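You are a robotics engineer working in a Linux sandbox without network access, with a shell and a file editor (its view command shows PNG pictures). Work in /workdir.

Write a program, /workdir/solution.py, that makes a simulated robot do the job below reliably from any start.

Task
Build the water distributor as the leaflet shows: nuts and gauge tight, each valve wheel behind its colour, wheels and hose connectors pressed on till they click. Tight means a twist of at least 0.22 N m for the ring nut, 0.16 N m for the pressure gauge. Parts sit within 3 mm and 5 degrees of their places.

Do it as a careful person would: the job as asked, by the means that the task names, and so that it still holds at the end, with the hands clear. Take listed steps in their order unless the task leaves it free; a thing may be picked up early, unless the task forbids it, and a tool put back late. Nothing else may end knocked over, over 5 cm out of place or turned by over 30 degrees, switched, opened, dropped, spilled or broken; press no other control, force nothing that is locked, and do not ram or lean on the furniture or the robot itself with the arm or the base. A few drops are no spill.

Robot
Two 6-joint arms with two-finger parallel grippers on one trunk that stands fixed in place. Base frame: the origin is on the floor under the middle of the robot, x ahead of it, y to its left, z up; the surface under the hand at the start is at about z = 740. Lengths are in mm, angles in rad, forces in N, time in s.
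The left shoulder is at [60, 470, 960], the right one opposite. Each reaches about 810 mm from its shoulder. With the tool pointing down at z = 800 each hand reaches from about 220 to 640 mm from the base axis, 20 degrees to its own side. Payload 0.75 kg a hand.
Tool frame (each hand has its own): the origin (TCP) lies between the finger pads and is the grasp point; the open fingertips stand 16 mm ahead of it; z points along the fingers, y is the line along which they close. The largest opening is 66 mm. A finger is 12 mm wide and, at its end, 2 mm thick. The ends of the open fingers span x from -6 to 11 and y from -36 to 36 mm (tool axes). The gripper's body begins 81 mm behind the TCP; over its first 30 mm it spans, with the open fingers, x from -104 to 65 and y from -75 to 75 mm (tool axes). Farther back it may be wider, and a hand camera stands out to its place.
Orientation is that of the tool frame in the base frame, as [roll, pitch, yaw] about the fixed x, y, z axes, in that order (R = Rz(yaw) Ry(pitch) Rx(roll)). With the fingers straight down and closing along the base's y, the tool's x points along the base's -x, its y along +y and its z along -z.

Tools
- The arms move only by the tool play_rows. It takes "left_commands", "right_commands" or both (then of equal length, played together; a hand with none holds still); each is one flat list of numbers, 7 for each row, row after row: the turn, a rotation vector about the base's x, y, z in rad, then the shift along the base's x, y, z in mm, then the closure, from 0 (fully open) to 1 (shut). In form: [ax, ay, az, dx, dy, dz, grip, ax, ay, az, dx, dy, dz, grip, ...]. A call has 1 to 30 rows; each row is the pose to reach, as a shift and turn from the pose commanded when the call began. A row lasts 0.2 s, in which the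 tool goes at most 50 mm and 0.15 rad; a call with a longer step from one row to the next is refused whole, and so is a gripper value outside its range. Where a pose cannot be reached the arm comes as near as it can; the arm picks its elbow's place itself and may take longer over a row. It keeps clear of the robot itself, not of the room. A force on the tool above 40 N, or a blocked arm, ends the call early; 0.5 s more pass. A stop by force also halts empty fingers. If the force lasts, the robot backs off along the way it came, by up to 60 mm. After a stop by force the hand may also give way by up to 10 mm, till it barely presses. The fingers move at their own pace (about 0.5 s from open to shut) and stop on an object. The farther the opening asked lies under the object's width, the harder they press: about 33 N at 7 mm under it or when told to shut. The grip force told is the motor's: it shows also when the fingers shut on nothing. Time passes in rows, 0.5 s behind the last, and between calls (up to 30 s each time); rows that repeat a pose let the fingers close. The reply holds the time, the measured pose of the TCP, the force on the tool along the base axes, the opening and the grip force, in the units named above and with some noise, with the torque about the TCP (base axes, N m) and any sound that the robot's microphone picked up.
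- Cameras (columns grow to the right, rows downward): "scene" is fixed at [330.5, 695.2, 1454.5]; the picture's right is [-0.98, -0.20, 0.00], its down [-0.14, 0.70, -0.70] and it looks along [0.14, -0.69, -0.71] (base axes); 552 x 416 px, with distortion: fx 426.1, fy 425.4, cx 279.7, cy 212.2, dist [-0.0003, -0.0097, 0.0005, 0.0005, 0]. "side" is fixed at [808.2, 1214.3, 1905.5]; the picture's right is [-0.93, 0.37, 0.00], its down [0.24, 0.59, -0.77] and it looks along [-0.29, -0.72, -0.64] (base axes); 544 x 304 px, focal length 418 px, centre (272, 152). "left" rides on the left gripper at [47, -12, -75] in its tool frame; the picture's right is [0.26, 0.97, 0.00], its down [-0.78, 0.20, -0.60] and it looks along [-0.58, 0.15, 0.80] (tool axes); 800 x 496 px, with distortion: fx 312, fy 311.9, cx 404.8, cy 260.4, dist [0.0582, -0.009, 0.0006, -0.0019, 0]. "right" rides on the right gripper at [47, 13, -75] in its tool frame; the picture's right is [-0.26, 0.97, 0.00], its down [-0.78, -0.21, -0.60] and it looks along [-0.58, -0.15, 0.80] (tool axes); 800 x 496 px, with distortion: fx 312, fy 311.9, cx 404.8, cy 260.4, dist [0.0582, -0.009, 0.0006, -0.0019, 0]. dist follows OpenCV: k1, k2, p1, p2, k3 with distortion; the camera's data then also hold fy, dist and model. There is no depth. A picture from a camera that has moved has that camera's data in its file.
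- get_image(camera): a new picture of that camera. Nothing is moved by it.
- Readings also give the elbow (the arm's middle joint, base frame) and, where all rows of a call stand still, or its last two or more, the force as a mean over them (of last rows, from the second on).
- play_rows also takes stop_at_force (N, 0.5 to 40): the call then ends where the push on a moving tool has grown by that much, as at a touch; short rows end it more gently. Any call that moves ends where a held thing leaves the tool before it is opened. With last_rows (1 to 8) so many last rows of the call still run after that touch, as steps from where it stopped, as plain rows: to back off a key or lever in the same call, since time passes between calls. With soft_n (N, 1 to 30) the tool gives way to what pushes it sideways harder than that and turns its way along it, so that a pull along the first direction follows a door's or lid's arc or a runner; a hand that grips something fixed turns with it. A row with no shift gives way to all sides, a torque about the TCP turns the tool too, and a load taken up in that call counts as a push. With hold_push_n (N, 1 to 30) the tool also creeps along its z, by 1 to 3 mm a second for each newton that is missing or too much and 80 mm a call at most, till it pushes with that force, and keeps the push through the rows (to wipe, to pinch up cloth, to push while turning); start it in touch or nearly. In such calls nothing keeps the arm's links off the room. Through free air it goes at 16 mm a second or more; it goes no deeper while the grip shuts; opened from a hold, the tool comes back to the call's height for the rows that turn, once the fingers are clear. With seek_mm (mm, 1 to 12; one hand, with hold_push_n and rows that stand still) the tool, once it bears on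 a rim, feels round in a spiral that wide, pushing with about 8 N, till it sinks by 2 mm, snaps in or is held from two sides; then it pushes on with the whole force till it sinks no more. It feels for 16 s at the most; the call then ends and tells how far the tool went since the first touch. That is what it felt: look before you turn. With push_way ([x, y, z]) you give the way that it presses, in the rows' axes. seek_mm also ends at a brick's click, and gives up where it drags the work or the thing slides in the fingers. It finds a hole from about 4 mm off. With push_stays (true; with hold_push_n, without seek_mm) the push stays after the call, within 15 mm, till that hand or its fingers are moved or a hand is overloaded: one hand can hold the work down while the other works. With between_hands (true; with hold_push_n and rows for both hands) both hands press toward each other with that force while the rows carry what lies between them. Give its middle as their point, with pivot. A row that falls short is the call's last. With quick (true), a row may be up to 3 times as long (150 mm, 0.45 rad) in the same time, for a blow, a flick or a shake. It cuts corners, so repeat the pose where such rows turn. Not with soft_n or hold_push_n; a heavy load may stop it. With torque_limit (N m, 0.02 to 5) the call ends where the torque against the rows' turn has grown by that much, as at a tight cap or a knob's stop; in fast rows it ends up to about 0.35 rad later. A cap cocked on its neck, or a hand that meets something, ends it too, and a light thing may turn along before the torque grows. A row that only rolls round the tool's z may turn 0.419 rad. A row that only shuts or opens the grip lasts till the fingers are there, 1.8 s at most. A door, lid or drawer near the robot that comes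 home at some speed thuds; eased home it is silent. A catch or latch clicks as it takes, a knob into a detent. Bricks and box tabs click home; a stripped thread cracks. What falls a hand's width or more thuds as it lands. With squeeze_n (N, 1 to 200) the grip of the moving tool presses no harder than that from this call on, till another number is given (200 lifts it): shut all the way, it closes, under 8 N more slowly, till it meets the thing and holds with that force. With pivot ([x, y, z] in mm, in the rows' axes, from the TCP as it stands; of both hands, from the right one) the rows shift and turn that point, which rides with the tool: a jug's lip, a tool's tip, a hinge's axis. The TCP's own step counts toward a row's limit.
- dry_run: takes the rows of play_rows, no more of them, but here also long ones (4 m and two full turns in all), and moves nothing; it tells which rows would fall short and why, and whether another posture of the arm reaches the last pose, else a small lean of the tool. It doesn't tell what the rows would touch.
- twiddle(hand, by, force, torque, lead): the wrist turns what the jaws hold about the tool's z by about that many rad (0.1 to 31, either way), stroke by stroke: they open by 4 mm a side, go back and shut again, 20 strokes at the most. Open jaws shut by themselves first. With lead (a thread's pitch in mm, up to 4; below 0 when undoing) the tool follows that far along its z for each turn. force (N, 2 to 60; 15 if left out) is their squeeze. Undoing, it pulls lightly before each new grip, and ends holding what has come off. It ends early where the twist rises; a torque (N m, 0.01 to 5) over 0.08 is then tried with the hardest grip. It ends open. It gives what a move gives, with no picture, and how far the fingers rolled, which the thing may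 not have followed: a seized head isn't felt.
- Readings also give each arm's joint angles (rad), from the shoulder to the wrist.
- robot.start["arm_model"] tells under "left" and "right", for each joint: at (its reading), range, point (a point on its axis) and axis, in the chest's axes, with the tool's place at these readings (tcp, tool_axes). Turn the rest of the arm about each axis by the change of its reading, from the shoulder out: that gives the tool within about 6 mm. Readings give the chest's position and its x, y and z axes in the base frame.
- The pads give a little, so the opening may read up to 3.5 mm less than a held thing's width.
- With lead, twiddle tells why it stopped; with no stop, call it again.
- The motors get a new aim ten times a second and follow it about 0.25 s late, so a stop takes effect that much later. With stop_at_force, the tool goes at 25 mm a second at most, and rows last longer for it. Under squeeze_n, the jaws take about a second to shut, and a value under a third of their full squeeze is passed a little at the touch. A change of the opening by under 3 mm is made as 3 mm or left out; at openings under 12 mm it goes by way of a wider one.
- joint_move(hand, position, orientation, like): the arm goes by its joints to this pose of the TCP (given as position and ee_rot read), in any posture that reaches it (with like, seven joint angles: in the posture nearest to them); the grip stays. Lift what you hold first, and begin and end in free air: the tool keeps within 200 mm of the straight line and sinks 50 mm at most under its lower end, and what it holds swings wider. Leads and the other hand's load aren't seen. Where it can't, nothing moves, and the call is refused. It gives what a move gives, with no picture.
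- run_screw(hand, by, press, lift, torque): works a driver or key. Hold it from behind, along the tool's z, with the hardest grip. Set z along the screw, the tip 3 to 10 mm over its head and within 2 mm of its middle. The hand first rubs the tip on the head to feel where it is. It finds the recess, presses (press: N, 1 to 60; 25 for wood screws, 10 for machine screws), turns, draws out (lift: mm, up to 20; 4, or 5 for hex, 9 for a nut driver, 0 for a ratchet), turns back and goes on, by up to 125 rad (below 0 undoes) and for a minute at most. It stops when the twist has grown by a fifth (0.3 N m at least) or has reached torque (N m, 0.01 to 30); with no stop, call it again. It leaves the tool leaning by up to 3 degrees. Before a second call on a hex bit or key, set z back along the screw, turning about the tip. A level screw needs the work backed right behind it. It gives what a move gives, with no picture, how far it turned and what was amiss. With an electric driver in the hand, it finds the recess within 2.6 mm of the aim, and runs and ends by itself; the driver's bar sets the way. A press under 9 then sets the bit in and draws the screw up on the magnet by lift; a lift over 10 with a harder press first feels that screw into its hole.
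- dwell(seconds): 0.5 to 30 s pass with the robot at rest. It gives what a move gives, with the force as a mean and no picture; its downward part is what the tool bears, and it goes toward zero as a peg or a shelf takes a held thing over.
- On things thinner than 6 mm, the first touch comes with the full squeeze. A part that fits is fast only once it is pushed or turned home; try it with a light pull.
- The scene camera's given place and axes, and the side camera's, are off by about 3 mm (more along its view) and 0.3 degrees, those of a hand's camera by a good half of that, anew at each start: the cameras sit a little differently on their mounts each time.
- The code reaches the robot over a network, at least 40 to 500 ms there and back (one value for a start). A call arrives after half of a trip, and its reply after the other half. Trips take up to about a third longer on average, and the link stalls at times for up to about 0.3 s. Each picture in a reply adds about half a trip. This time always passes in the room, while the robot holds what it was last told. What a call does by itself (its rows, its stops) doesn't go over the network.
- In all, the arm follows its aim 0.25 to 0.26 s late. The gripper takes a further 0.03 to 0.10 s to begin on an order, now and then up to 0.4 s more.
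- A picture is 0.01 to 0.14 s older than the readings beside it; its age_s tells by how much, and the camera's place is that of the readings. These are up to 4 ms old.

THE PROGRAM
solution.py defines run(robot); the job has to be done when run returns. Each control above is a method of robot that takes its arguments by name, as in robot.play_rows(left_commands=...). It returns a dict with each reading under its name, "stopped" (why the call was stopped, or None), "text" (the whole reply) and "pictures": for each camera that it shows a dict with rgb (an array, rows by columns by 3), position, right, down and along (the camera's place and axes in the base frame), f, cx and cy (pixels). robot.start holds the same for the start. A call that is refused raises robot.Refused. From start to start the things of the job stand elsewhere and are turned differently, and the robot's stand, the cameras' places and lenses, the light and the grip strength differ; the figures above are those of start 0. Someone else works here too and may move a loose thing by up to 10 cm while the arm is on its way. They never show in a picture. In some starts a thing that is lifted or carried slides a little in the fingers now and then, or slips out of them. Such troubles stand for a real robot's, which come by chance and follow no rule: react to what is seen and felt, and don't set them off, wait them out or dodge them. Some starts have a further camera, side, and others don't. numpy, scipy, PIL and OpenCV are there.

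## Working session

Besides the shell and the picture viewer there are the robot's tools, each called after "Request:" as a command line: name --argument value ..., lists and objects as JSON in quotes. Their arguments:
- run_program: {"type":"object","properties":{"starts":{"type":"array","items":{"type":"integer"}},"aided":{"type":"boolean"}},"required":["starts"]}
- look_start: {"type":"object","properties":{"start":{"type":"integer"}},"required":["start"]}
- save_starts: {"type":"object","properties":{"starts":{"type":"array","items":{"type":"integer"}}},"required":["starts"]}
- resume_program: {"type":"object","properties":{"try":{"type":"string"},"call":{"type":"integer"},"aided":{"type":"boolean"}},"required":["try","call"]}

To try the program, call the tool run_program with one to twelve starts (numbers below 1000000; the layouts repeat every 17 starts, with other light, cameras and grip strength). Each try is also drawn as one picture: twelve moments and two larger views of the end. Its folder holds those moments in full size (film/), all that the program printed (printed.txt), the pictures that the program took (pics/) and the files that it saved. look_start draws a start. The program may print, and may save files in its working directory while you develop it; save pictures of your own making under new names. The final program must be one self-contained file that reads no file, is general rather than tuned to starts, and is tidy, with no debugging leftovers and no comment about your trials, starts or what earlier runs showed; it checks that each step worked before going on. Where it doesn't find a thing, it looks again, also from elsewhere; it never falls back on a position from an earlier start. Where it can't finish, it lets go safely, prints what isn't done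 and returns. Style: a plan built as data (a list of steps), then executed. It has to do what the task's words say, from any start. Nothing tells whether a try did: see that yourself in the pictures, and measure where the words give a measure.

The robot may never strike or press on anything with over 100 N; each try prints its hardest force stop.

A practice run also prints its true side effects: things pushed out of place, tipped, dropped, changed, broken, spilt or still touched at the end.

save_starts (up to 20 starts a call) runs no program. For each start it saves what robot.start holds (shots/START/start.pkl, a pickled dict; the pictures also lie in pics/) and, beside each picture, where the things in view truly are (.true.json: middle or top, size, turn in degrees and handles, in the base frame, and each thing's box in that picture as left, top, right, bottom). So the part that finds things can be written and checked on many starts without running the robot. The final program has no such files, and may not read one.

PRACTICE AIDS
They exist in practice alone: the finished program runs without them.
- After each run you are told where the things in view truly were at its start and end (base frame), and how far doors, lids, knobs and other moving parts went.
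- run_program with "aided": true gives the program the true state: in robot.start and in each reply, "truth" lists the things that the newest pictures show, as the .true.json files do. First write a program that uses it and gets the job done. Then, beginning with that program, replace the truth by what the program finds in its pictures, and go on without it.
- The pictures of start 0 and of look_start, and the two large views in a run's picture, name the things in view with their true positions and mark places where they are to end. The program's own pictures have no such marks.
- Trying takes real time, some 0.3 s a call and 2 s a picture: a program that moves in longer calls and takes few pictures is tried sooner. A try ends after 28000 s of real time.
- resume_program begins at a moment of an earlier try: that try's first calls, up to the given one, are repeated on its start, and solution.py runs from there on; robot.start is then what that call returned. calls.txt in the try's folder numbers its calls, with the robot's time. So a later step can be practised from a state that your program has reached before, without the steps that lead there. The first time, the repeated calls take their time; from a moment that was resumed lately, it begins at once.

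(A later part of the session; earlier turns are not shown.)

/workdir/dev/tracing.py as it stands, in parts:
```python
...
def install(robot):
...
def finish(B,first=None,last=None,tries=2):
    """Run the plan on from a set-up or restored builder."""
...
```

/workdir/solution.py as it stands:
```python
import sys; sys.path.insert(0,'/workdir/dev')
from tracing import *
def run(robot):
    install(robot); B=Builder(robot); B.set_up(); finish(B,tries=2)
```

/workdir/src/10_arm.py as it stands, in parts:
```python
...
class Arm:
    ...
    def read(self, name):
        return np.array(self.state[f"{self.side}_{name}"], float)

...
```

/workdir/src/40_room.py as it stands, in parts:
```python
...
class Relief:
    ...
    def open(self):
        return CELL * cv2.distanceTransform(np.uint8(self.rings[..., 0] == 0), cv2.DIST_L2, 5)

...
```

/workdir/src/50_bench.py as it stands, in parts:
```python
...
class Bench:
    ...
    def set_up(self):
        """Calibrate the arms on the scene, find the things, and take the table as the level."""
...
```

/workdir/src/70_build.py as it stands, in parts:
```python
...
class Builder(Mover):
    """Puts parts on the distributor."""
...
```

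```bash
cd /workdir && cat src/70_build.py src/80_plan.py dev/tracing.py dev/lib.py
```

```text
# ---------------------------------------------------------------- putting parts on

TURNS = 3.0
FRICTION = 0.12


@dataclass(frozen=True, eq=False)
class Step:
    """A part and its seat. It meets the seat `lip` mm over home and, if it is within `play` mm, sinks on by more than `sinks` mm."""
    kind: str
    name: str
    seat: np.ndarray
    lip: float
    play: float
    sinks: float
    clicks: bool = False
    pitch: float = 0.0
    twist: float = 0.0


class Builder(Mover):
    """Puts parts on the distributor."""

    def ways_at(self, step, height=None, width=None):
        """The ways to have a hand at a seat: strokes for a part that is screwed on."""
        seat, (grip, across) = self.base.at(step.seat), GRIPS[step.kind]
        relief = Relief(self.things(self.seated.get(step)), seat)
        if step.pitch:
            return strokes(self.arms, seat + grip * Z, across, relief)
        return usable(stances(self.arms, seat + (height or grip) * Z, across if width is None else width, relief))

    def dab(self, arm, point, heading):
        """Lift the held part a little and lower its foot toward a point. Returns how far from it the foot ends."""
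        arm.play([arm.hold.upright(point + z * Z, heading) for z in (13, 13, 10, 6, 2, 0)])
        return arm.hold.check() - point

    def sink(self, arm, heading, level, goal):
        """If the held part has got under a level, lower it with a light push while it follows. Returns where its foot is."""
        foot = arm.hold.where()
        while goal < foot[2] < level - 0.9:
            level = foot[2]
            arm.play([arm.hold.upright(foot - z * Z, heading) for z in (2, 4.5)], force=-3 * Z)
            foot = arm.hold.where()
        return foot

    def engage(self, arm, step, heading):
        """Dab the part at its seat till it goes on, each time where the seat is then likeliest to be. Returns its home there."""
        grid = np.stack(np.meshgrid(*[np.arange(-5, 5.01, 0.25)] * 2, [0.0]), -1)[:, :, 0]
        belief = np.exp(-0.5 * dot(grid, grid) / 1.2 ** 2)
        for _ in range(3):
            seat = self.base.at(step.seat)
            lip = level = seat[2] + step.lip
            rims = [lip]
            for gain in (0.5, 0.35):
                arm.learn(gain * self.dab(arm, np.r_[seat[:2], lip + 6], heading))
            for _ in range(10):
                aim = seat + grid.reshape(-1, 3)[ndimage.gaussian_filter(belief, 4).argmax()]
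                miss = self.dab(arm, np.r_[aim[:2], level - 5.5], heading)
                goal = np.percentile(rims, 60) - step.sinks
                foot = self.sink(arm, heading, level, goal)
                if foot[2] < goal:
                    return np.r_[foot[:2], seat[2]]
                rims += [foot[2]] * int(abs(foot[2] - lip) < 3.5)
                level = foot[2] if foot[2] < lip - 3.5 else np.percentile(rims, 60)
                arm.learn(miss * [0.2, 0.2, 0])
                belief *= 1 - 0.9 / (1 + np.exp((np.linalg.norm((grid + seat - foot)[..., :2], axis=-1) - step.play) / 0.2))
            arm.play([arm.hold.upright(np.r_[seat[:2], z], heading) for z in np.linspace(level + 4, lip + 25, 6)], rest=2)
            self.sight_seat(self.measure(arm))
        raise Trouble(f"the {step.kind} does not go on")

    def push(self, arm, p, R):
        """Press down toward a pose, harder and harder, till something clicks or gives no more. Returns the way that is left."""
        for force in (4, 9, 13, 17, 20, 23, 26, 29, 32):
            if arm.clicked or arm.pose()[0][2] < p[2] - 4 or arm.read("ft_force")[2] > 32:
                break
            if arm.play([(p + max(arm.pose()[0][2] - p[2] - 3, -1) * Z, R)], force=-force * Z)["stopped"]:
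                break
        return arm.pose()[0][2] - p[2]

    def press_top(self, step, part):
        """Press a part home with the tips of the shut fingers. Returns the arm and how far the part stays over home."""
        top = part.solids[0].z.max()
        ways = self.ways_at(step, top + 7, 0)
        way = ways[ways["cost"].argmin()]
        arm, view = self.hover(way)
        self.follow_base(view)
        R = tool(way["heading"], way["lean"])
        p = self.base.at(step.seat) + top * Z - R @ [np.clip(2.5 + way["lean"], -3, 8), 0, 16]
        arm.fingers(0)
        self.descend(arm, p + (step.lip + 3) * Z, R)
        arm.clicked = False
        arm.play([(p + z * Z, R) for z in np.linspace(step.lip + 3, 0, 6)])
        proud = self.push(arm, p, R)
        arm.play([arm.pose()])
        return arm, proud

    def inspect(self, arm, step, part):
        """Lift the hand off a part, and see that the part is on its seat."""
        self.rise(arm)
        arm.fingers(OPENING)
        view = self.look(arm)
        part.p, part.R = self.base.at(step.seat), np.eye(3)
        self.follow_base(view)
        shifts = np.moveaxis(np.mgrid[-1.5:1.6:0.5, -1.5:1.6:0.5, -1:step.lip], 0, -1)
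        if edge_match(view, *some_edges(view, part, self.things(part)), shifts).max() < SEEN:
            raise Trouble(f"the {step.kind} is not on its seat")

    def press(self, step, arm, way, home):
        """Press a part home: first in the grip that brought it, then from above."""
        part, fast = self.seated[step], False
        if arm:
            proud = self.push(arm, *arm.hold.upright(home, way["heading"]))
            self.let_go(arm)
            fast = arm.clicked
            if not step.clicks and proud < 0.7 and self.pinch(arm, GRIPS[step.kind][1]):
                self.let_go(arm)
                fast = True
            self.inspect(arm, step, part)
        for _ in range(3):
            if fast:
                return
            arm, proud = self.press_top(step, part)
            fast = arm.clicked or abs(proud) < 2
            self.inspect(arm, step, part)
            if proud < -4 and not fast:
                break
        if not fast:
            raise Trouble(f"the {step.kind} does not go home")

    def orbit(self, step, pose, degrees):
        """A pose that is turned clockwise round a seat."""
        axis, spin = self.base.at(step.seat), turn(-rad(degrees) * Z)
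        return axis + spin @ (pose[0] - axis), spin @ pose[1]

    def stroke(self, arm, step, sweep):
        """Turn the gripped part along its thread. Tells whether it went freely."""
        p, R = arm.pose()
        poses = [self.orbit(step, (p - step.pitch * a / 360 * Z, R), a) for a in np.r_[2, np.arange(6.5, sweep - 2, 6.5), sweep]]
        stopped = arm.play(poses, force=-2 * Z, torque_limit=0.3)["stopped"]
        if stopped and "torque" not in stopped:
            raise Trouble(f"the turning was stopped ({stopped})")
        return not stopped

    def tighten(self, arm, step, sweep):
        """Turn the gripped part a few degrees at a time. Tells whether the twist has got well over what is asked."""
        pose, degrees, twists = arm.pose(), 0, [0.0]
        while degrees < sweep + 6 * (twists[-1] > 0.1):
            degrees += 2 if twists[-1] > 0.1 else 4
            arm.play([self.orbit(step, pose, degrees)], force=-2 * Z, rest=2)
            twists.append(arm.read("ft_torque")[2] - FRICTION)
            if min(twists[-2] + 0.05, twists[-1]) > step.twist + 0.12 or min(twists[-6:]) > step.twist + 0.03:
                return True
        return False

    def screw(self, step, arm, way, home):
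        """Screw a part on stroke by stroke, the last ones slowly, till the twist has risen."""
        part, (grip, width) = self.seated[step], GRIPS[step.kind]
        ways = self.ways_at(step)
        best = ways[ways["cost"].argmin()]
        turned, free = part.notes.get("turned", 0.0), True

        def start(way):
            return grip_pose(self.base.at(step.seat) + (grip + step.pitch * max(TURNS - turned / 360, 0)) * Z, way["heading"], way["lean"])

        if arm:
            arm.play([arm.hold.upright(home + (TURNS * step.pitch - 1) * Z, way["heading"])], force=-2 * Z)
        while turned < 360 * (TURNS + 1.5):
            if not arm:
                way = best
                arm, view = self.hover(way)
                self.follow_base(view)
                arm.fingers(width + GAP)
                self.descend(arm, *start(way))
            if not arm.hold and not self.pinch(arm, width):
                raise Trouble(f"the fingers miss the {step.kind}")
            left, before = 360 * TURNS - 45 - turned, arm.pose()[1]
            if free and left > 15:
                free = self.stroke(arm, step, min(way["sweep"], left))
            elif self.tighten(arm, step, way["sweep"] if free else 24):
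                break
            else:
                free = True
            went = -np.degrees(turn_of(arm.pose()[1] @ before.T)[2])
            part.notes["turned"] = turned = turned + went
            self.let_go(arm)
            if way["cost"] > best["cost"] + 0.7:
                self.rise(arm)
                arm = None
            else:
                back = [self.orbit(step, start(way), a) for a in [went, *np.arange(went - 3, 4, -7), 3, 1, 0, 0]]
                arm.play([(p + min(3 * (len(back) - 1 - i), 8) * Z, R) for i, (p, R) in enumerate(back)])
                arm.settle(*start(way))
        else:
            raise Trouble(f"the {step.kind} does not get tight")
        self.let_go(arm)
        self.inspect(arm, step, part)

    def put_on(self, step):
        arm = way = home = None
        if step.pitch or step.kind == "insert":
            self.bring_near()
        if step not in self.seated:
            arm, way = self.fetch(step.kind, self.ways_at(step))
            arm.clicked = False
            home = self.engage(arm, step, way["heading"])
            self.loose.remove(arm.hold.part)
            self.seated[step] = arm.hold.part
        (self.screw if step.pitch else self.press)(step, arm, way, home)
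        self.seated[step].done = True

    def clear_hands(self):
        """Leave what is on its seat, set down what is not, and lift the fingers clear."""
        for arm in self.arms:
            if arm.hold and arm.hold.lost:
                arm.hold = None
            if not arm.parked and (not arm.hold or arm.hold.part not in self.loose):
                self.let_go(arm)
            if not arm.parked and arm.pose()[0][2] < TABLE + 110:
                self.rise(arm)
            if arm.hold:
                self.carry(arm, self.rest_places(arm.hold.part.kind, Relief(self.things(arm.hold.part))))

    def recover(self):
        """Free the hands and look at everything anew."""
        self.clear_hands()
        self.take_stock(self.survey())

    def achieve(self, step, refusal, tries=6):
        """Do a step; after a mishap, look again and go on from what is seen."""
        for attempt in range(tries):
            try:
                if attempt:
                    self.recover()
                return self.put_on(step)
            except (Trouble, refusal) as trouble:
                print(f"{step.name}: {trouble}")
        raise Trouble(f"{step.name} failed {tries} times")
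# ---------------------------------------------------------------- the plan


def plan(tags):
    """The leaflet's steps, in its order."""
    return [
        *(Step("insert", f"insert {k + 1}", socket - 15 * Z, lip=15, play=0.9, sinks=2.8) for k, socket in enumerate(SOCKETS)),
        *(Step("nut", f"ring nut {k + 1}", socket - 10 * Z, lip=25.5, play=0.9, sinks=17, pitch=2.0, twist=0.22) for k, socket in enumerate(SOCKETS)),
        Step("gauge", "pressure gauge", STUD - 8 * Z, lip=8, play=1.0, sinks=2.3, pitch=1.5, twist=0.16),
        *(Step(f"{tag} wheel", f"{tag} wheel", socket + 16.5 * Z, lip=10.5, play=1.6, sinks=4.5, clicks=True) for tag, socket in zip(tags, SOCKETS)),
        *(Step("connector", f"hose connector {k + 1}", nipple - 21.5 * Z, lip=21.5, play=1.8, sinks=5, clicks=True) for k, nipple in enumerate(NIPPLES)),
    ]


def run(robot):
    builder, steps = Builder(robot), plan(COLOURS)
    try:
        builder.set_up()
        steps = plan(builder.base.notes["tags"])
        for step in steps:
            builder.achieve(step, robot.Refused)
    except (Trouble, robot.Refused) as trouble:
        print(f"Stopped: {trouble}")
    try:
        builder.clear_hands()
        for arm in builder.arms:
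            builder.park(arm)
    except (Trouble, robot.Refused) as trouble:
        print(f"The hands are not clear: {trouble}")
    left = [step.name for step in steps if not (step in builder.seated and builder.seated[step].done)]
    print(f"Not done: {', '.join(left)}." if left else "The distributor is built.")
"""Logging, snapshots and resume for development runs."""
import sys; sys.path.insert(0,'/workdir/dev')
import lib
from lib import *
import traceback,zlib
OUT=None; CUR={}
def log(*a): print(*a,file=OUT)
def short(x):
    if isinstance(x,Arm): return x.side[0].upper()
    if isinstance(x,Step): return x.name
    if isinstance(x,Thing): return '%s%s t%.0f'%(x.kind,np.round(x.p,1),angle(x.axis,Z))
    if isinstance(x,np.void): return '<%s %s h%.0f l%.0f s%.0f sw%.0f r%d c%.1f/%.1f>'%('LR'[x['arm']],np.round(x['point']),x['heading'],x['lean'],x['slant'],x['sweep'],x['rest'],x['cost'],x['total'])
    if isinstance(x,np.ndarray): return str(np.round(x,1)) if x.shape==(3,) and x.dtype==float else '[%d]'%len(x)
    if isinstance(x,(tuple,list)): return '('+' '.join(short(y) for y in x[:4])+')'
    if isinstance(x,(float,np.floating)): return '%.2f'%x
    if isinstance(x,(int,str,bool,np.bool_,type(None))): return str(x)
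    return type(x).__name__
def truth_near(part):
    T=CUR.get('truth') or []; key=part.kind.split()[0]
    c=sorted((norm(np.array(t['centre'])-part.middle),t['centre'],t['tilt']) for t in T if key in t['name'])
    return 'TRUE %s tilt %s (off %s)'%(c[0][1],c[0][2],np.round(np.array(c[0][1])-part.middle,1)) if c and c[0][0]<40 else ''
def wrap(cls,name):
    old=getattr(cls,name)
    def f(s,*a,**k):
        d=CUR.get('d',0); log(' '*d+'> '+name,*[short(x) for x in a]); CUR['d']=d+1
        if name=='put_on': CUR['step']=a[0]; snap(s,a[0].name)
        try: r=old(s,*a,**k)
        except Trouble as e: log(' '*d+'! '+name,e); raise
        finally: CUR['d']=d
        if r is not None and not isinstance(r,(View,Arm)): log(' '*d+'< '+name,short(r))
        if name=='measure' and r: h=a[0].hold; log(' '*d+'  pinch',h.pinch,'slant %.1f'%h.slant,'tilt %.1f'%angle(h.part.axis,Z),truth_near(h.part))
        if name=='inspect': log(' '*d+'  seated',truth_near(a[2]))
        if name=='take_stock': log('  stock',len(s.loose),' '.join(short(t) for t in s.things()))
        return r
    setattr(cls,name,f)
def frozen(B):
    rb=[a.robot for a in B.arms]; st=B.arms[0].state; st.pop('pictures',None)
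    for a in B.arms: a.robot=None
    fp=[(t,t.notes.pop('footprint')) for t in B.things() if 'footprint' in t.notes]
    out=zlib.compress(pickle.dumps(B),1)
    for t,f in fp: t.notes['footprint']=f
    for a,r in zip(B.arms,rb): a.robot=r
    return out
def thaw(b): return pickle.loads(zlib.decompress(b))
def snap(B,tag):
    st=B.arms[0].state
    with open('snaps.pkl','ab') as f: pickle.dump((st['clock'],tag,frozen(B)),f)
    log('SNAP',tag,st['clock'],'cpu %.0f'%time.process_time())
def stream(path):
    with open(path,'rb') as f:
        while True:
            try: yield pickle.load(f)
            except EOFError: return
def restore(robot,run,clock=None):
    t=robot.start['clock'] if clock is None else clock
    S=min(stream('/workdir/runs/%s/snaps.pkl'%run),key=lambda s:abs(s[0]-t)); B=thaw(S[2]); log('resume',run,S[1],S[0],t)
    for a in B.arms: a.robot=robot; a.trim=getattr(a,'trim',np.zeros(6)); a.clicked=False
    for t in B.loose+list(B.seated.values()): t.solids=SHAPES[t.kind]
    if robot: B.arms[0].state.update(robot.start)
    return B
def install(robot):
    global OUT
    OUT=open('out.txt','w',buffering=1)
    if 'arm_model' in robot.start: pickle.dump(robot.start,open('start.pkl','wb'))
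    for cls,names in ((Bench,'survey take_stock level'),(Hands,'pick measure carry set_down fetch'),(Builder,'engage push press_top inspect stroke tighten put_on recover')):
        for n in names.split(): wrap(cls,n)
    for n in 'drag shift_aside'.split(): wrap(Mover,n)
    oldcall=Arm.call
    def call(a,name,**k):
        r=oldcall(a,name,**k); B=CUR.get('B'); st=CUR.get('step'); d=' '*CUR.get('d',0)
        if name=='get_image':
            CUR['truth']=r.get('truth'); pic={x:y for x,y in r['pictures'][a.side].items() if x!='rgb'}
            with open('views.pkl','ab') as f: pickle.dump(dict(cam=a.side,pic=pic,truth=r.get('truth'),read={x:y for x,y in a.state.items() if x not in('pictures','text','truth','arm_model')},
                cal=(a.offsets,a.mount,a.stand,a.tint),things=[(t.kind,t.p,t.R) for t in B.things()] if B else None,hold=a.hold and (a.hold.part.kind,a.hold.p,a.hold.R),why=[sys._getframe(i).f_code.co_name for i in(2,3)],step=st and st.name,B=B and B.base and sys._getframe(2).f_code.co_name!='survey' and frozen(B)),f)
            os.makedirs('keep',exist_ok=True); cv2.imwrite('keep/%03d.png'%CUR.get('n',0),r['pictures'][a.side]['rgb'][...,::-1])
            CUR['n']=CUR.get('n',0)+1; log(d+'. pic',CUR['n']-1,a.side,extra(r) if 'heard' in r['text'] else '')
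        else:
            p,R=a.pose(); w=p+R@(a.hold.p if a.hold else PAD)
            if st and B.base and norm((w-B.base.at(st.seat))[:2])<15: w='seat'+str(np.round(w-B.base.at(st.seat),1))
            else: w=np.round(w,1)
            n=len(k.get(a.side+'_commands',[]))//7
            log(d+'. %.0f %s%d'%(a.state['clock'],a.side[0].upper(),n),w,'h%.1f l%.1f'%(np.degrees(np.arctan2(-R[0,1],R[1,1])),np.degrees(np.arcsin(R[2,0]))*-1),'F',np.round(a.read('ft_force')),'T',a.read('ft_torque'),'w%.1f'%a.width,extra(r)[:160])
        return r
    Arm.call=call
    oldsum=lib.summit
    def summit_(m,*a):
        r=oldsum(m,*a); log(' '*CUR.get('d',0)+'  summit',sys._getframe(2).f_code.co_name,np.round(r[0],1),'m%.2f bg%.2f'%(r[1],np.median(m))); return r
    lib.summit=summit_
    oldinit=Bench.__init__
    def init(s,robot): oldinit(s,robot); CUR['B']=s
    Bench.__init__=init

def finish(B,first=None,last=None,tries=2):
    """Run the plan on from a set-up or restored builder."""
    CUR['B']=B; steps=plan(B.base.notes['tags']); names={s.name:s for s in steps}
    B.seated={names[s.name]:p for s,p in B.seated.items()}
    try:
        for st in steps:
            if first and st.name!=first: continue
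            first=None
            if not (st in B.seated and B.seated[st].done): B.achieve(st,B.arms[0].robot.Refused,tries)
            if st.name==last: break
    except Trouble as e: print('STOP',e)
    except Exception: log(traceback.format_exc()); print('CRASH',traceback.format_exc()[-300:])
    snap(B,'end')
    try:
        B.clear_hands()
        for a in B.arms: B.park(a)
    except Trouble as e: print('clear',e)
    print('done',sum(p.done for p in B.seated.values()),'cpu %.0f'%time.process_time())
import glob,sys,pickle,time,os
for _f in sorted(glob.glob('/workdir/src/*.py')):
    exec(compile(open(_f).read(),_f,'exec'))
np.set_printoptions(precision=2,suppress=True,linewidth=200)
def extra(r):
    return ' | '.join(l for l in r['text'].split('\n') if not l.startswith(('clock','left_','right_','chest','left joints','right joints')))
class Rig:
    def __init__(s,robot,cal=None,resume=None):
        sys.stdout=open('out.txt','w',buffering=1)
        if 'arm_model' not in robot.start:
            st=pickle.load(open(os.path.dirname(cal)+'/start.pkl','rb')); robot.start['arm_model']=st['arm_model']; print('no arm model',list(robot.start))
        s.robot=robot; s.state=dict(robot.start); s.arms=[Arm(robot,h,s.state) for h in('left','right')]; s.log=[]; s.truth=robot.start.get('truth')
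        pickle.dump(robot.start,open('start.pkl','wb'))
        if cal:
            C=pickle.load(open(cal,'rb')); pickle.dump(C,open('cal.pkl','wb'))
            for a,(o,m) in zip(s.arms,C): a.offsets,a.mount=o,m
        for a in s.arms: a.closure=1.0 if a.read('gripper_force')>3 else max(0,1-a.width/66)
        s.T=load_things(os.path.dirname(cal)) if cal else []; s.snaps={}
        if resume:
            s.snaps=pickle.load(open('/workdir/runs/%s/snaps.pkl'%resume,'rb')); t=s.state['clock']
            k=min(s.snaps,key=lambda k:abs(k-t)); print('resume at',t,k); aa,s.T=pickle.loads(s.snaps[k]); s.snaps={j:v for j,v in s.snaps.items() if j<=k}
            for a,d in zip(s.arms,aa): a.aim,a.closure,a.held=d
        old=Arm.call
        def call(a,name,**kw):
            r=old(a,name,**kw); s.snap(); return r
        Arm.call=call
    def snap(s):
        s.snaps[s.state['clock']]=pickle.dumps(([(a.aim,a.closure,a.held) for a in s.arms],s.T)); pickle.dump(s.snaps,open('snaps.pkl','wb'))
    def pic(s,a,tag=''):
        c=a if isinstance(a,str) else a.side
        r=s.robot.get_image(camera=c); s.truth=r.get('truth',s.truth)
        s.log.append(dict(cam=c,tag=tag,pic=r['pictures'][c],truth=s.truth,read={k:v for k,v in s.state.items() if k not in('pictures','text','truth')}))
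        return None if isinstance(a,str) else View(a,r['pictures'][c])
    def save(s): pickle.dump(s.log,open('log.pkl','wb'))
    def show(s,a,tag=''):
        print(tag,a.side,a.pose()[0],'F',a.read('ft_force'),'T',a.read('ft_torque'),'w',a.width,a.read('gripper_force'),extra(s.state))
    def tru(s,name,near=None):
        T=[t for t in s.truth if name in t['name']]
        if near is not None: T.sort(key=lambda t:norm(np.array(t['centre'][:2])-near[:2]))
        return T[0]
def load_things(run):
    return [Thing(k,p,R,distributor_shape([RED,BLUE,YELLOW,WHITE]) if k=='distributor' else None) for k,p,R in pickle.load(open(run+'/things.pkl','rb'))]
def rows(*steps): return [float(v) for s in steps for v in s]
def xpick(G,A,th,h,Tl,w,T,dbg=True):
    oth=[t for t in T if t is not th]
    def goal(): return np.array([th.p[0],th.p[1],741.3+h])-unit(Tl[:,0]*[1,1,0])*2.6/max(abs(Tl[2,2]),.5)
    A.fingers(w+26); A.move(goal()+[0,0,70],Tl); A.move(goal()+[0,0,45],Tl); v=G.pic(A,'above'); p0=th.p.copy(); th.p[2]=741.3
    s=fit(th,[v],oth,[6,6,.01,.01,.01,.01]); p=goal(); print('look',th.kind,th.p-p0,'%.2f'%s,end=' ')
    A.move(p,Tl,step=15); print('down',A.pose()[0]-p,end=' '); A.settle(p,Tl,within=1); print('settled',A.pose()[0]-p)
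    A.fingers(0); p1,R1=A.pose(); loc=R1.T@(th.p-p1); Rl=R1.T@th.R; mid=loc+Rl@th.solids[0].middle; loc[1]-=mid[1]
    A.move(np.r_[p[:2],860],Tl); A.held=(th,loc,Rl); print('  w',A.width,'grasp',loc); xheld(G,A,T)
def xheld(G,A,T):
    th,loc,Rl=A.held; v=G.pic(A,'held'); th.p=v.p+v.tool@loc; th.R=v.tool@Rl
    s=fit(th,[v],[t for t in T if t is not th],[2,1,.5,1,4,.01],v.tool,(3,2))
    A.held=(th,v.tool.T@(th.p-v.p),v.tool.T@th.R); print('  held',A.held[1],'axis',np.degrees(A.held[2][:2,2]),'%.2f'%s)
def xpose(A,p,Tl):
    """tool pose that puts held part upright with its origin at p"""
    th,loc,Rl=A.held; R=align(Tl@Rl[:,2],Z)@Tl; return p-R@loc,R
def xwhere(A):
    p,R=A.pose(); return p+R@A.held[1]
def xheld2(G,A,B,T):
    th,loc,Rl=A.held; v=G.pic(A,'held'); v2=G.pic(B,'held2'); oth=[t for t in T if t is not th]
    for vs,sp in (([v],[2,1,.5,1,4,.01]),([v],[2,1,2,1,4,.01]),([v,v2],[2,1,2,1,4,.01])):
        th.p=v.p+v.tool@loc; th.R=v.tool@Rl
        s=fit(th,vs,oth,sp,v.tool,(3,2))
        print('   ',len(vs),'views',v.tool.T@(th.p-v.p),'axis',np.degrees((v.tool.T@th.R)[:2,2]),'%.2f'%s)
    A.held=(th,v.tool.T@(th.p-v.p),v.tool.T@th.R)
def swung(A,pose,d):
    """pose turned about the wrist so that the held part shifts by d"""
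    p,R=pose; w=p-A.hand*R[:,2]; tip=p+R@A.held[1]; S=align(tip-w,tip+d-w); return w+S@(p-w),S@R
def xmate(G,A,c,Tl,T,cap=0.9,sd=1.3,deep=4.5,inn=-2.4,n=25,up=5):
    """poke till in. c = origin of the part when it just meets the rim"""
    g=np.stack(np.meshgrid(*[np.arange(-5,5.01,.25)]*2),-1); P=np.exp(-.5*(g**2).sum(-1)/sd**2)
    A.move(*xpose(A,c+[0,0,25],Tl)); bias=np.zeros(2)
    for k in range(n):
        S=ndimage.gaussian_filter(P,4); d=g.reshape(-1,2)[S.argmax()]
        Pp=lambda z:xpose(A,c+np.r_[d-bias,z],Tl)
        A.follow([Pp(z) for z in(up+6,up+6,up+2,up)],rest=0) if k==0 else None
        A.play([Pp(z) for z in((up+3,up+3,up,1,-deep) if k else (1,-deep))])
        e=xwhere(A)-c; print('   poke',k,d,e,A.read('ft_force'),extra(A.state))
        if e[2]<inn: return e
        bias+=.25*(e[:2]-d)
        P*=1-.9/(1+np.exp((np.linalg.norm(g-e[:2],axis=-1)-cap)/.2))
        if k%5==4:
            A.follow([Pp(z) for z in(8,16,16)]); xheld(G,A,T); A.follow([Pp(z) for z in(12,8,up)])
    A.move(*xpose(A,c+[0,0,25],Tl))
def xpress(G,A,c,Tl,zs,F=0):
    for z in zs:
        A.play([xpose(A,c+[0,0,z],Tl)],force=(0,0,-F)); print('   press',z,xwhere(A)-c,A.read('ft_force'),A.width,extra(A.state))
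def xrelease(G,A,w,up=60):
    p,R=A.pose(); A.play([(p,R)]); print('   unload',A.pose()[0]-p,A.read('ft_force')); A.fingers(w); print('   open',A.pose()[0]-p,extra(A.state)); A.hang(); A.move(p+[0,0,up],R); A.held=None

def xhome(G,A,c,Tl,depth,Fs=(6,12,18,22,26,29)):
    for F in Fs:
        e=xwhere(A)-c
        r=A.play([xpose(A,c+[0,0,max(e[2]-2,depth-1)],Tl)],force=(0,0,-F)); print('   press',F,xwhere(A)-c,A.read('ft_force'),A.read('ft_torque'),A.width,extra(A.state))
        if r['stopped'] or A.read('ft_force')[2]>31: break
def tr(G,name,c):
    t=G.tru(name,c); print('    truth',t['name'],t['centre'],'yaw',t['yaw'],'tilt',t['tilt'],t['foot_top_z'],{k:v for k,v in t.items() if k not in('name','centre','yaw','tilt','foot_top_z','size')})
def yawof(A):
    Rr=A.pose()[1]; return np.degrees(np.arctan2(-Rr[1,0],-Rr[0,0]))
```

```bash
cd /workdir && cat > dev/build.sh <<'EOF'
#!/bin/bash
# concatenates src into a standalone file (default solution.py)
cd /workdir
python3 - "$@" <<'PY'
import glob,sys
out=sys.argv[1] if len(sys.argv)>1 else 'solution.py'
open(out,'w').write('\n\n\n'.join(open(f).read().strip('\n') for f in sorted(glob.glob('src/*.py')))+'\n')
PY
EOF
chmod +x dev/build.sh; dev/build.sh tmp/standalone.py; python3 -c "
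import sys; sys.path.insert(0,'tmp'); import standalone; print('ok')"; python3 -m pyflakes tmp/standalone.py 2>&1 | head; cat dev/fake.py dev/o.sh dev/show.py dev/callno.py; ls runs/041_start0; df -h /workdir | tail -1
```

```text
ok
python3.13: No module named pyflakes
from lib import *
class FakeRobot:
    def __init__(s,start): s.start=start
def old_views(run):
    st=pickle.load(open(run+'/start.pkl','rb')); rb=FakeRobot(st); state=dict(st)
    arms=[Arm(rb,s,state) for s in('left','right')]; V=[]
    for e in pickle.load(open(run+'/log.pkl','rb')):
        if e['cam'] in('left','right'):
            state.update(e['read']); V.append(View(arms[e['cam']=='right'],e['pic'])); V[-1].truth=e.get('truth'); V[-1].tag=e.get('tag')
    return arms,V
def stat_masks(arms,V):
    M={}
    for a in arms:
        g=np.array([cv2.cvtColor(v.rgb,cv2.COLOR_RGB2GRAY) for v in V if v.arm is a and v.width>60])
        M[a.side]=~cv2.dilate((np.percentile(g,85,axis=0)<60).astype(np.uint8),np.ones((9,9))).astype(bool)
    View.clear=lambda s,m=0:M[s.arm.side]
def cal_views(run):
    arms,V=old_views(run)
    for a,(o,m) in zip(arms,pickle.load(open(run+'/cal.pkl','rb'))): a.offsets,a.mount=o,m
    for v in V: v.locate()
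    for a in arms: a.tint=table_tint([v for v in V if v.arm is a])
    return arms,V

PAL=np.array([(170,190,200),(0,120,220),(0,150,0),(0,0,0),(255,255,255),(0,0,255),(255,80,0),(0,255,255),(200,200,0),(150,150,255),(120,0,120),(60,60,60)],np.uint8)
def labels(v): return PAL[np.where(v.free[::2,::2],v.stuff,HIDDEN)][::-1,::-1]
sys.path.insert(0,'/workdir'); from mont import montage

def stream_(path):
    with open(path,'rb') as f:
        while True:
            try: yield pickle.load(f)
            except EOFError: return
def run_views(run,which=None,cal=None):
    """Views of a traced run (by picture number), with the calibration of the time (or of the Builder given)."""
    run='/workdir/runs/'+run; st=pickle.load(open(run+'/start.pkl','rb')); state=dict(st)
    if 'arm_model' not in st: st['arm_model']=pickle.load(open('/workdir/runs/031_start1/start.pkl','rb'))['arm_model']
    arms=[Arm(FakeRobot(st),s,state) for s in('left','right')]; V=[]
    E=list(stream_(run+'/views.pkl')); files=sorted(glob.glob(run+'/keep/*.png'))
    for i,(e,f) in enumerate(zip(E,files)):
        if which is not None and i not in which: continue
        k=int(e['cam']=='right'); a=arms[k]; state.update(e['read'])
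        a.offsets,a.mount,a.stand,a.tint=e['cal'] if cal is None else (lambda b:(b.offsets,b.mount,b.stand,b.tint))(cal.arms[k])
        v=View(a,dict(e['pic'],rgb=cv2.imread(f)[...,::-1].copy())); v.e=e; v.n=i; V.append(v)
    return arms,V
#!/bin/bash
# o.sh RUN FROM-REGEX [N] : compact log
awk -v p="$2" '$0~p{f=1} f' /workdir/runs/$1*/out.txt | grep -v -e '> refit_base' -e '< refit_base True' -e '> measure' -e '< fetch' -e '^SNAP' | sed -E 's/ +/ /g; s/\[ /[/g; s/ \]/]/g; s/\. / /g; s/\.\]/]/g; s/-0 /0 /g; s/ T \[[^ ]+ [^ ]+ ([^ ]+)\]/ T\1/' | head -${3:-80} | cut -c1-170
"""show.py RUN pic[:radius] ... : crops of traced pictures around the held part or TCP, with the models drawn in."""
import sys; sys.path.insert(0,'/workdir/dev')
from dims import *
run=sys.argv[1]; args=[a for a in sys.argv[2:] if a[0]!='-']; ims=[]
nums=[int(a.split(':')[0]) for a in args]; arms,V=run_views(run,set(nums)); V={v.n:v for v in V}
for a in args:
    v=V[int(a.split(':')[0])]; T=[Thing(k,p,R,distributor_shape([RED,BLUE,YELLOW,WHITE]) if k=='distributor' else None) for k,p,R in v.e['things'] or [] if k!='leaflet']
    if v.e['hold']:
        k,p,R=v.e['hold']; h=Thing(k,v.p+v.tool@p,v.tool@R); old=min((t for t in T if t.kind==k),key=lambda t:norm(t.p-h.p)) if '-k' in sys.argv else None; T=[t for t in T if t is not old]+[h]
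    if '-n' in sys.argv: T=[]
    if ':' in a:
        x=a.split(':'); im=crop(v,T,v.p+(float(x[2]) if x[2:] else 25)*v.tool[:,2],float(x[1]),520,False).copy()
    else: im=draw(v,T,(255*(v.rgb[...,::-1]/255.)**.7).astype(np.uint8).copy(),1,False)[::-1,::-1].copy()
    cv2.putText(im,str(v.n),(5,22),0,.8,(0,255,255),2); ims.append(im)
montage(ims,'/workdir/tmp/a.png',3 if ':' in args[0] else 2)
import sys; sys.path.insert(0,'/workdir/dev')
from tracing import *
import re
run=sys.argv[1]; C=[l.split() for l in open(f'/workdir/runs/{run}/calls.txt')]
print(C[:2])
for s in stream(f'/workdir/runs/{run}/snaps.pkl'):
    best=None
    for l in open(f'/workdir/runs/{run}/calls.txt'):
        n=re.findall(r'[\d.]+',l)
        if len(n)>1 and any(abs(float(x)-s[0])<.06 for x in n[1:2]): best=n[0]
    print(s[1],s[0],'call',best,end='; ')
calls.txt
film.png
out.txt
printed.txt
snaps.pkl
solution.py
start.pkl
views.pkl
/dev/vda        252G  2.4G   79G   3% /
```

```bash
cd /workdir && cat > solution.py <<'EOF'
import sys; sys.path.insert(0,'/workdir/dev')
from tracing import *
def run(robot):
    install(robot); B=Builder(robot); B.set_up(); finish(B,last='ring nut 1',tries=2)
EOF
```

```text
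(no output)
```

Request:
run_program --starts '[8,15]' --aided true

```text
start 8: the program ran to its end; ended at 1093 s after 528 calls; force stops 0; side effects: none; picture: runs/043_start8/film.png
truly, at the start (base frame, mm): water distributor middle [572.0, -31.0, 767.0], turned -93.0 degrees; valve insert middle [664.0, 287.0, 761.0], turned 101.0 degrees; valve insert middle [312.0, 59.0, 761.0], turned -176.0 degrees; valve insert middle [329.0, 308.0, 761.0], turned -107.0 degrees; valve insert middle [314.0, 202.0, 761.0], turned 143.0 degrees; ring nut middle [331.0, -23.0, 747.0], turned -105.0 degrees; ring nut middle [464.0, -88.0, 747.0], turned -85.0 degrees; ring nut middle [408.0, -34.0, 747.0], turned -103.0 degrees; ring nut middle [334.0, -119.0, 747.0], turned -90.0 degrees; pressure gauge middle [402.0, 312.0, 755.0], turned 61.0 degrees; red valve wheel middle [530.0, 359.0, 749.0], turned -96.0 degrees; blue valve wheel middle [475.0, 270.0, 749.0], turned -116.0 degrees; yellow valve wheel middle [622.0, 188.0, 749.0], turned -67.0 degrees; white valve wheel middle [578.0, 254.0, 749.0], turned -102.0 degrees; hose connector middle [442.0, -151.0, 756.0], turned -128.0 degrees; hose connector middle [422.0, -311.0, 762.0], turned -78.0 degrees
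truly, at the end (base frame, mm): water distributor middle [499.0, -26.0, 767.0], turned -93.0 degrees; valve insert middle [529.0, -92.0, 800.0], turned 149.0 degrees; valve insert middle [533.0, -27.0, 800.0], turned -161.0 degrees; valve insert middle [527.0, -158.0, 800.0], turned -137.0 degrees; valve insert middle [536.0, 39.0, 800.0], turned -69.0 degrees; ring nut middle [536.0, 39.0, 792.0], turned -24.0 degrees; ring nut middle [531.0, -255.0, 747.0], turned -115.0 degrees; ring nut middle [408.0, -34.0, 747.0], turned -103.0 degrees; ring nut middle [334.0, -119.0, 747.0], turned -90.0 degrees; pressure gauge middle [402.0, 312.0, 755.0], turned 61.0 degrees; red valve wheel middle [530.0, 359.0, 749.0], turned -96.0 degrees; blue valve wheel middle [475.0, 270.0, 749.0], turned -116.0 degrees; yellow valve wheel middle [622.0, 188.0, 749.0], turned -67.0 degrees; white valve wheel middle [578.0, 254.0, 749.0], turned -102.0 degrees; hose connector middle [389.0, -130.0, 756.0], turned -119.0 degrees; hose connector middle [422.0, -311.0, 762.0], turned -78.0 degrees
insert 3: the insert is not where it was
done 5 cpu 62

start 15: the program ran to its end; ended at 414 s after 186 calls; force stops 0; side effects: none; picture: runs/043_start15/film.png
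truly, at the start (base frame, mm): water distributor middle [558.0, -13.0, 767.0], turned -92.0 degrees; valve insert middle [341.0, 141.0, 761.0], turned 176.0 degrees; valve insert middle [332.0, 72.0, 761.0], turned 52.0 degrees; valve insert middle [463.0, -2.0, 750.0], turned 64.0 degrees; valve insert middle [301.0, -103.0, 761.0], turned 72.0 degrees; ring nut middle [337.0, -31.0, 747.0], turned -93.0 degrees; ring nut middle [439.0, -40.0, 747.0], turned 108.0 degrees; ring nut middle [426.0, -109.0, 747.0], turned -93.0 degrees; ring nut middle [324.0, -217.0, 747.0], turned -77.0 degrees; pressure gauge middle [344.0, 263.0, 755.0], turned -84.0 degrees; red valve wheel middle [642.0, 350.0, 749.0], turned -92.0 degrees; blue valve wheel middle [439.0, 245.0, 749.0], turned 33.0 degrees; yellow valve wheel middle [561.0, 267.0, 749.0], turned -79.0 degrees; white valve wheel middle [415.0, 331.0, 749.0], turned -57.0 degrees; hose connector middle [475.0, -246.0, 756.0], turned -126.0 degrees; hose connector middle [475.0, -333.0, 762.0], turned -76.0 degrees
truly, at the end (base frame, mm): water distributor middle [558.0, -13.0, 767.0], turned -92.0 degrees; valve insert middle [341.0, 141.0, 761.0], turned 176.0 degrees; valve insert middle [332.0, 72.0, 761.0], turned 52.0 degrees; valve insert middle [467.0, -1.0, 751.0], turned 65.0 degrees; valve insert middle [301.0, -103.0, 761.0], turned 72.0 degrees; ring nut middle [337.0, -31.0, 747.0], turned -93.0 degrees; ring nut middle [439.0, -40.0, 747.0], turned 108.0 degrees; ring nut middle [426.0, -109.0, 747.0], turned -93.0 degrees; ring nut middle [324.0, -217.0, 747.0], turned -77.0 degrees; pressure gauge middle [344.0, 263.0, 755.0], turned -84.0 degrees; red valve wheel middle [642.0, 350.0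, 749.0], turned -92.0 degrees; blue valve wheel middle [439.0, 245.0, 749.0], turned 33.0 degrees; yellow valve wheel middle [561.0, 267.0, 749.0], turned -79.0 degrees; white valve wheel middle [415.0, 331.0, 749.0], turned -57.0 degrees; hose connector middle [475.0, -246.0, 756.0], turned -126.0 degrees; hose connector middle [475.0, -333.0, 762.0], turned -76.0 degrees
insert 1: the fingers do not get hold of the insert
insert 1: the fingers do not get hold of the insert
STOP insert 1 failed 2 times
done 0 cpu 40
```

```bash
cd /workdir; dev/o.sh 043_start15 'stock' 70
```

```text
> take_stock (View View View View)
 stock 17 distributor[556.6 -19.9 740] t0 leaflet[668 44.6 740] t60 rack[397.6 105.8 740.4] t0 red wheel[644.3 343.2 740] t0 yellow wheel[561.3 260.8 740] t0 connector[62
> put_on insert 1
 > shift_aside insert[444.6 4.2 756] t105 distributor[526.6 -35.9 740] t0
 > pick insert[444.6 4.2 756] t105 <L [468 -11 749] h147 l-24 s-129 sw0 r-1 c1.6/1.6>
  156 R10 [268.2 -418 950.3] h0.2 l0.5 F [1 1 -3] T-0.03 w66.0 
  162 L30 [480.7 113 872.3] h-160.9 l-13.3 F [-4 4 0] T0.1 w66.0 
  166 L13 [467.4 -11.8 798] h147.0 l-24.0 F [-5 8 2] T0.08 w66.0 
  pic 30 left 
 summit pick [-0.5 0 -0.8] m0.46 bg0.13
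  168 L3 [467.9 -12.6 798.1] h147.0 l-24.1 F [-5 8 2] T0.04 w27.0 
  170 L10 [467.5 -12.8 748.8] h146.5 l-24.3 F [-4 3 4] T0 w27.0 
  172 L3 [468.9 -11.3 749.1] h146.6 l-24.3 F [-3 4 6] T-0.01 w19.5 
  174 L3 [469.5 -11 749.2] h146.4 l-24.3 F [0 0 -0] T-0.05 w33.5 
  176 L7 [469.3 -12.2 791.9] h146.3 l-24.2 F [-1 1 -3] T0.04 w33.5 
  178 L3 [470.3 -12.1 792.2] h146.2 l-24.4 F [2 -3 -3] T-0.04 w66.0 
  179 L3 [468.7 -11.2 797.8] h147.3 l-24.2 F [6 -7 -2] T-0.08 w66.0 
  pic 31 left 
 summit pick [-0.4 0.5 0.4] m0.45 bg0.13
  181 L3 [468 -10.6 797.4] h147.4 l-23.9 F [4 -6 -3] T0.05 w27.0 
  184 L10 [469 -11.9 749] h146.3 l-24.3 F [1 0 3] T-0.01 w27.0 
  186 L3 [469.9 -11.3 749.1] h146.5 l-24.4 F [-1 1 3] T-0.01 w19.2 
  187 L3 [468 -12.9 748.9] h146.1 l-24.3 F [-3 3 4] T-0.02 w33.2 
  189 L7 [467.4 -13.8 791.7] h145.9 l-24.3 F [0 0 -3] T-0.04 w33.2 
  191 L3 [467.4 -14.1 792.6] h146.0 l-24.4 F [1 -1 -3] T0.04 w66.0 
  192 L3 [468.1 -11.5 799.2] h147.2 l-24.3 F [0 0 -3] T-0.1 w66.0 
  pic 32 left 
 summit pick [0 0.7 0.3] m0.45 bg0.13
  194 L3 [468.2 -11.6 799.6] h147.2 l-24.3 F [0 2 -4] T-0.1 w27.0 
  197 L10 [469.2 -11.8 749] h146.3 l-24.3 F [0 -2 3] T0.04 w27.0 
  198 L3 [469.8 -11.3 749] h146.5 l-24.3 F [-1 1 4] T-0.08 w19.5 
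  200 L3 [469 -12.1 749] h146.4 l-24.3 F [0 -1 3] T0.02 w33.5 
  202 L7 [469.4 -13 792.3] h146.4 l-24.6 F [0 0 -2] T0.02 w33.5 
 ! pick the fingers do not get hold of the insert
 ! shift_aside the fingers do not get hold of the insert
! put_on the fingers do not get hold of the insert
> recover
  203 L2 [469.7 -14.2 793.1] h146.4 l-24.8 F [-2 2 1] T-0.02 w33.5 
  205 L3 [469.7 -13.8 793] h146.3 l-24.8 F [-3 3 0] T0.02 w47.4 
  207 L7 [469.5 -15.2 835.3] h146.4 l-24.7 F [-2 1 -4] T0.09 w47.4 
 > survey
  208 L3 [470.4 -14.8 836.3] h146.3 l-25.0 F [1 -1 -3] T-0.03 w65.4 
  215 L30 [244.8 247.5 932] h-33.1 l14.9 F [4 -4 2] T-0.06 w65.4 
  218 L8 [215.2 289.3 919.3] h-10.2 l15.1 F [3 -4 0] T-0.09 w65.4 
  pic 33 left 
  222 L14 [467.3 228 938.8] h-30.0 l34.7 F [-5 1 -0] T0.04 w65.4 
  pic 34 left 
  224 L9 [446.1 187.2 949.3] h-50.2 l34.7 F [-4 4 0] T0.05 w65.4 
  pic 35 left 
  229 L17 [455.6 445.1 900.7] h-99.8 l-20.4 F [-7 0 -2] T0.04 w65.4 
  pic 36 left 
  231 L7 [436.1 463.1 940.3] h-110.2 l-10.2 F [4 -1 -1] T0.03 w65.4 
  pic 37 left 
  235 L14 [453.3 362.9 949.9] h-59.9 l-10.4 F [-8 4 -2] T-0.09 w65.4 
  pic 38 left 
  239 L14 [463.1 47.3 928.5] h-90.1 l29.5 F [-7 6 -1] T-0.01 w65.4 
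  pic 39 left 
  244 L17 [369.9 94.5 972.2] h-140.1 l-25.3 F [3 -3 -1] T0.01 w65.4 
  pic 40 left 
  248 L15 [333.4 257.3 952.5] h-80.1 l-34.9 F [5 -6 -0] T-0.08 w65.4 
  pic 41 left 
  251 L12 [319.5 246.3 954.1] h-120.2 l-40.2 F [4 -6 -1] T0.11 w65.4 
  pic 42 left 
  254 L9 [266.1 326.7 993] h-100.1 l-34.8 F [3 -5 1] T-0.13 w65.4 
  pic 43 left 
  260 L22 [417.5 10.8 969.1] h-10.0 l29.9 F [-5 9 -2] T-0.04 w65.4 
  pic 44 left 
  264 L16 [400.2 87 909.3] h40.0 l-15.1 F [-1 -1 1] T-0.03 w65.4 
  pic 45 left 
  267 L11 [409 288.8 952.5] h9.8 l-24.9 F [8 -3 -0] T0.09 w65.4 
```

```bash
cd /workdir && grep -h summit runs/043_start8/out.txt | sed -E 's/ +/ /g' | awk '{printf "%s;", $0}' | sed 's/ summit//g' | cut -c1-5000; echo; grep -n '! ' runs/043_start8/out.txt
```

```text
 pick [ 0. 0. -0.2] m0.56 bg0.12; measure [0.1 1.3 0.8] m0.43 bg0.13; pick [ 0.4 -0.3 -0.2] m0.48 bg0.08; measure [-0.6 -0.5 0.3] m0.50 bg0.10; follow_base [ 0. -0.4 -0.3] m0.54 bg0.17; follow_base [-0.2 -0.1 0.5] m0.51 bg0.15; follow_base [ 0.1 0.3 -1.1] m0.54 bg0.16; follow_base [-0. -0.1 0.5] m0.50 bg0.15; follow_base [-0. 0. -0.5] m0.55 bg0.17; follow_base [-0. 0. 0.5] m0.50 bg0.15; pick [ 0. 0. -0.2] m0.59 bg0.10; measure [ 0. -0.7 -1.5] m0.49 bg0.20; follow_base [ 0.1 0.4 -0.2] m0.56 bg0.19; follow_base [-0. -0.1 -0.5] m0.56 bg0.19; pick [0. 0. 0.5] m0.47 bg0.10; measure [-0.4 0.7 0.1] m0.56 bg0.18; follow_base [-0.1 -0.5 0.8] m0.49 bg0.14; follow_base [-0. 0.2 0.2] m0.46 bg0.14; pick [ 0. 3.5 -2. ] m0.02 bg0.01; pick [0. 0.3 0. ] m0.53 bg0.10; measure [0.2 0.9 0.1] m0.56 bg0.17; pick [0. 0.7 2.2] m0.57 bg0.09; measure [ 0. -1.4 0.5] m0.45 bg0.15; follow_base [-0.1 0.4 0. ] m0.55 bg0.18; follow_base [-0.1 -0.3 0.1] m0.57 bg0.19; pick [ 0.6 0.4 -0.1] m0.43 bg0.13; pick [-0.1 1.5 0.6] m0.42 bg0.13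; pick [-3.6 -1.3 -1.8] m0.43 bg0.13; measure [ 4.3 -3.6 0.5] m0.51 bg0.17; pick [ 3.8 -2.8 3.6] m0.60 bg0.14; measure [ 0.4 -0. -0.1] m0.49 bg0.18; follow_base [-0.2 0.2 0.1] m0.52 bg0.19; measure [1.2 0.4 0.2] m0.54 bg0.18; follow_base [-0.1 -0.8 -0.3] m0.53 bg0.20; follow_base [0. 0.2 0.4] m0.54 bg0.20; pick [ 0. 0. -0.5] m0.48 bg0.11; measure [0.6 0.5 0.1] m0.50 bg0.12; follow_base [ 0.2 -1.1 -0.5] m0.45 bg0.11; follow_base [0.2 0.5 0.1] m0.45 bg0.15;

295:  ! pick the insert is not where it was
296: ! fetch the insert is not where it was
297:! put_on the insert is not where it was
```

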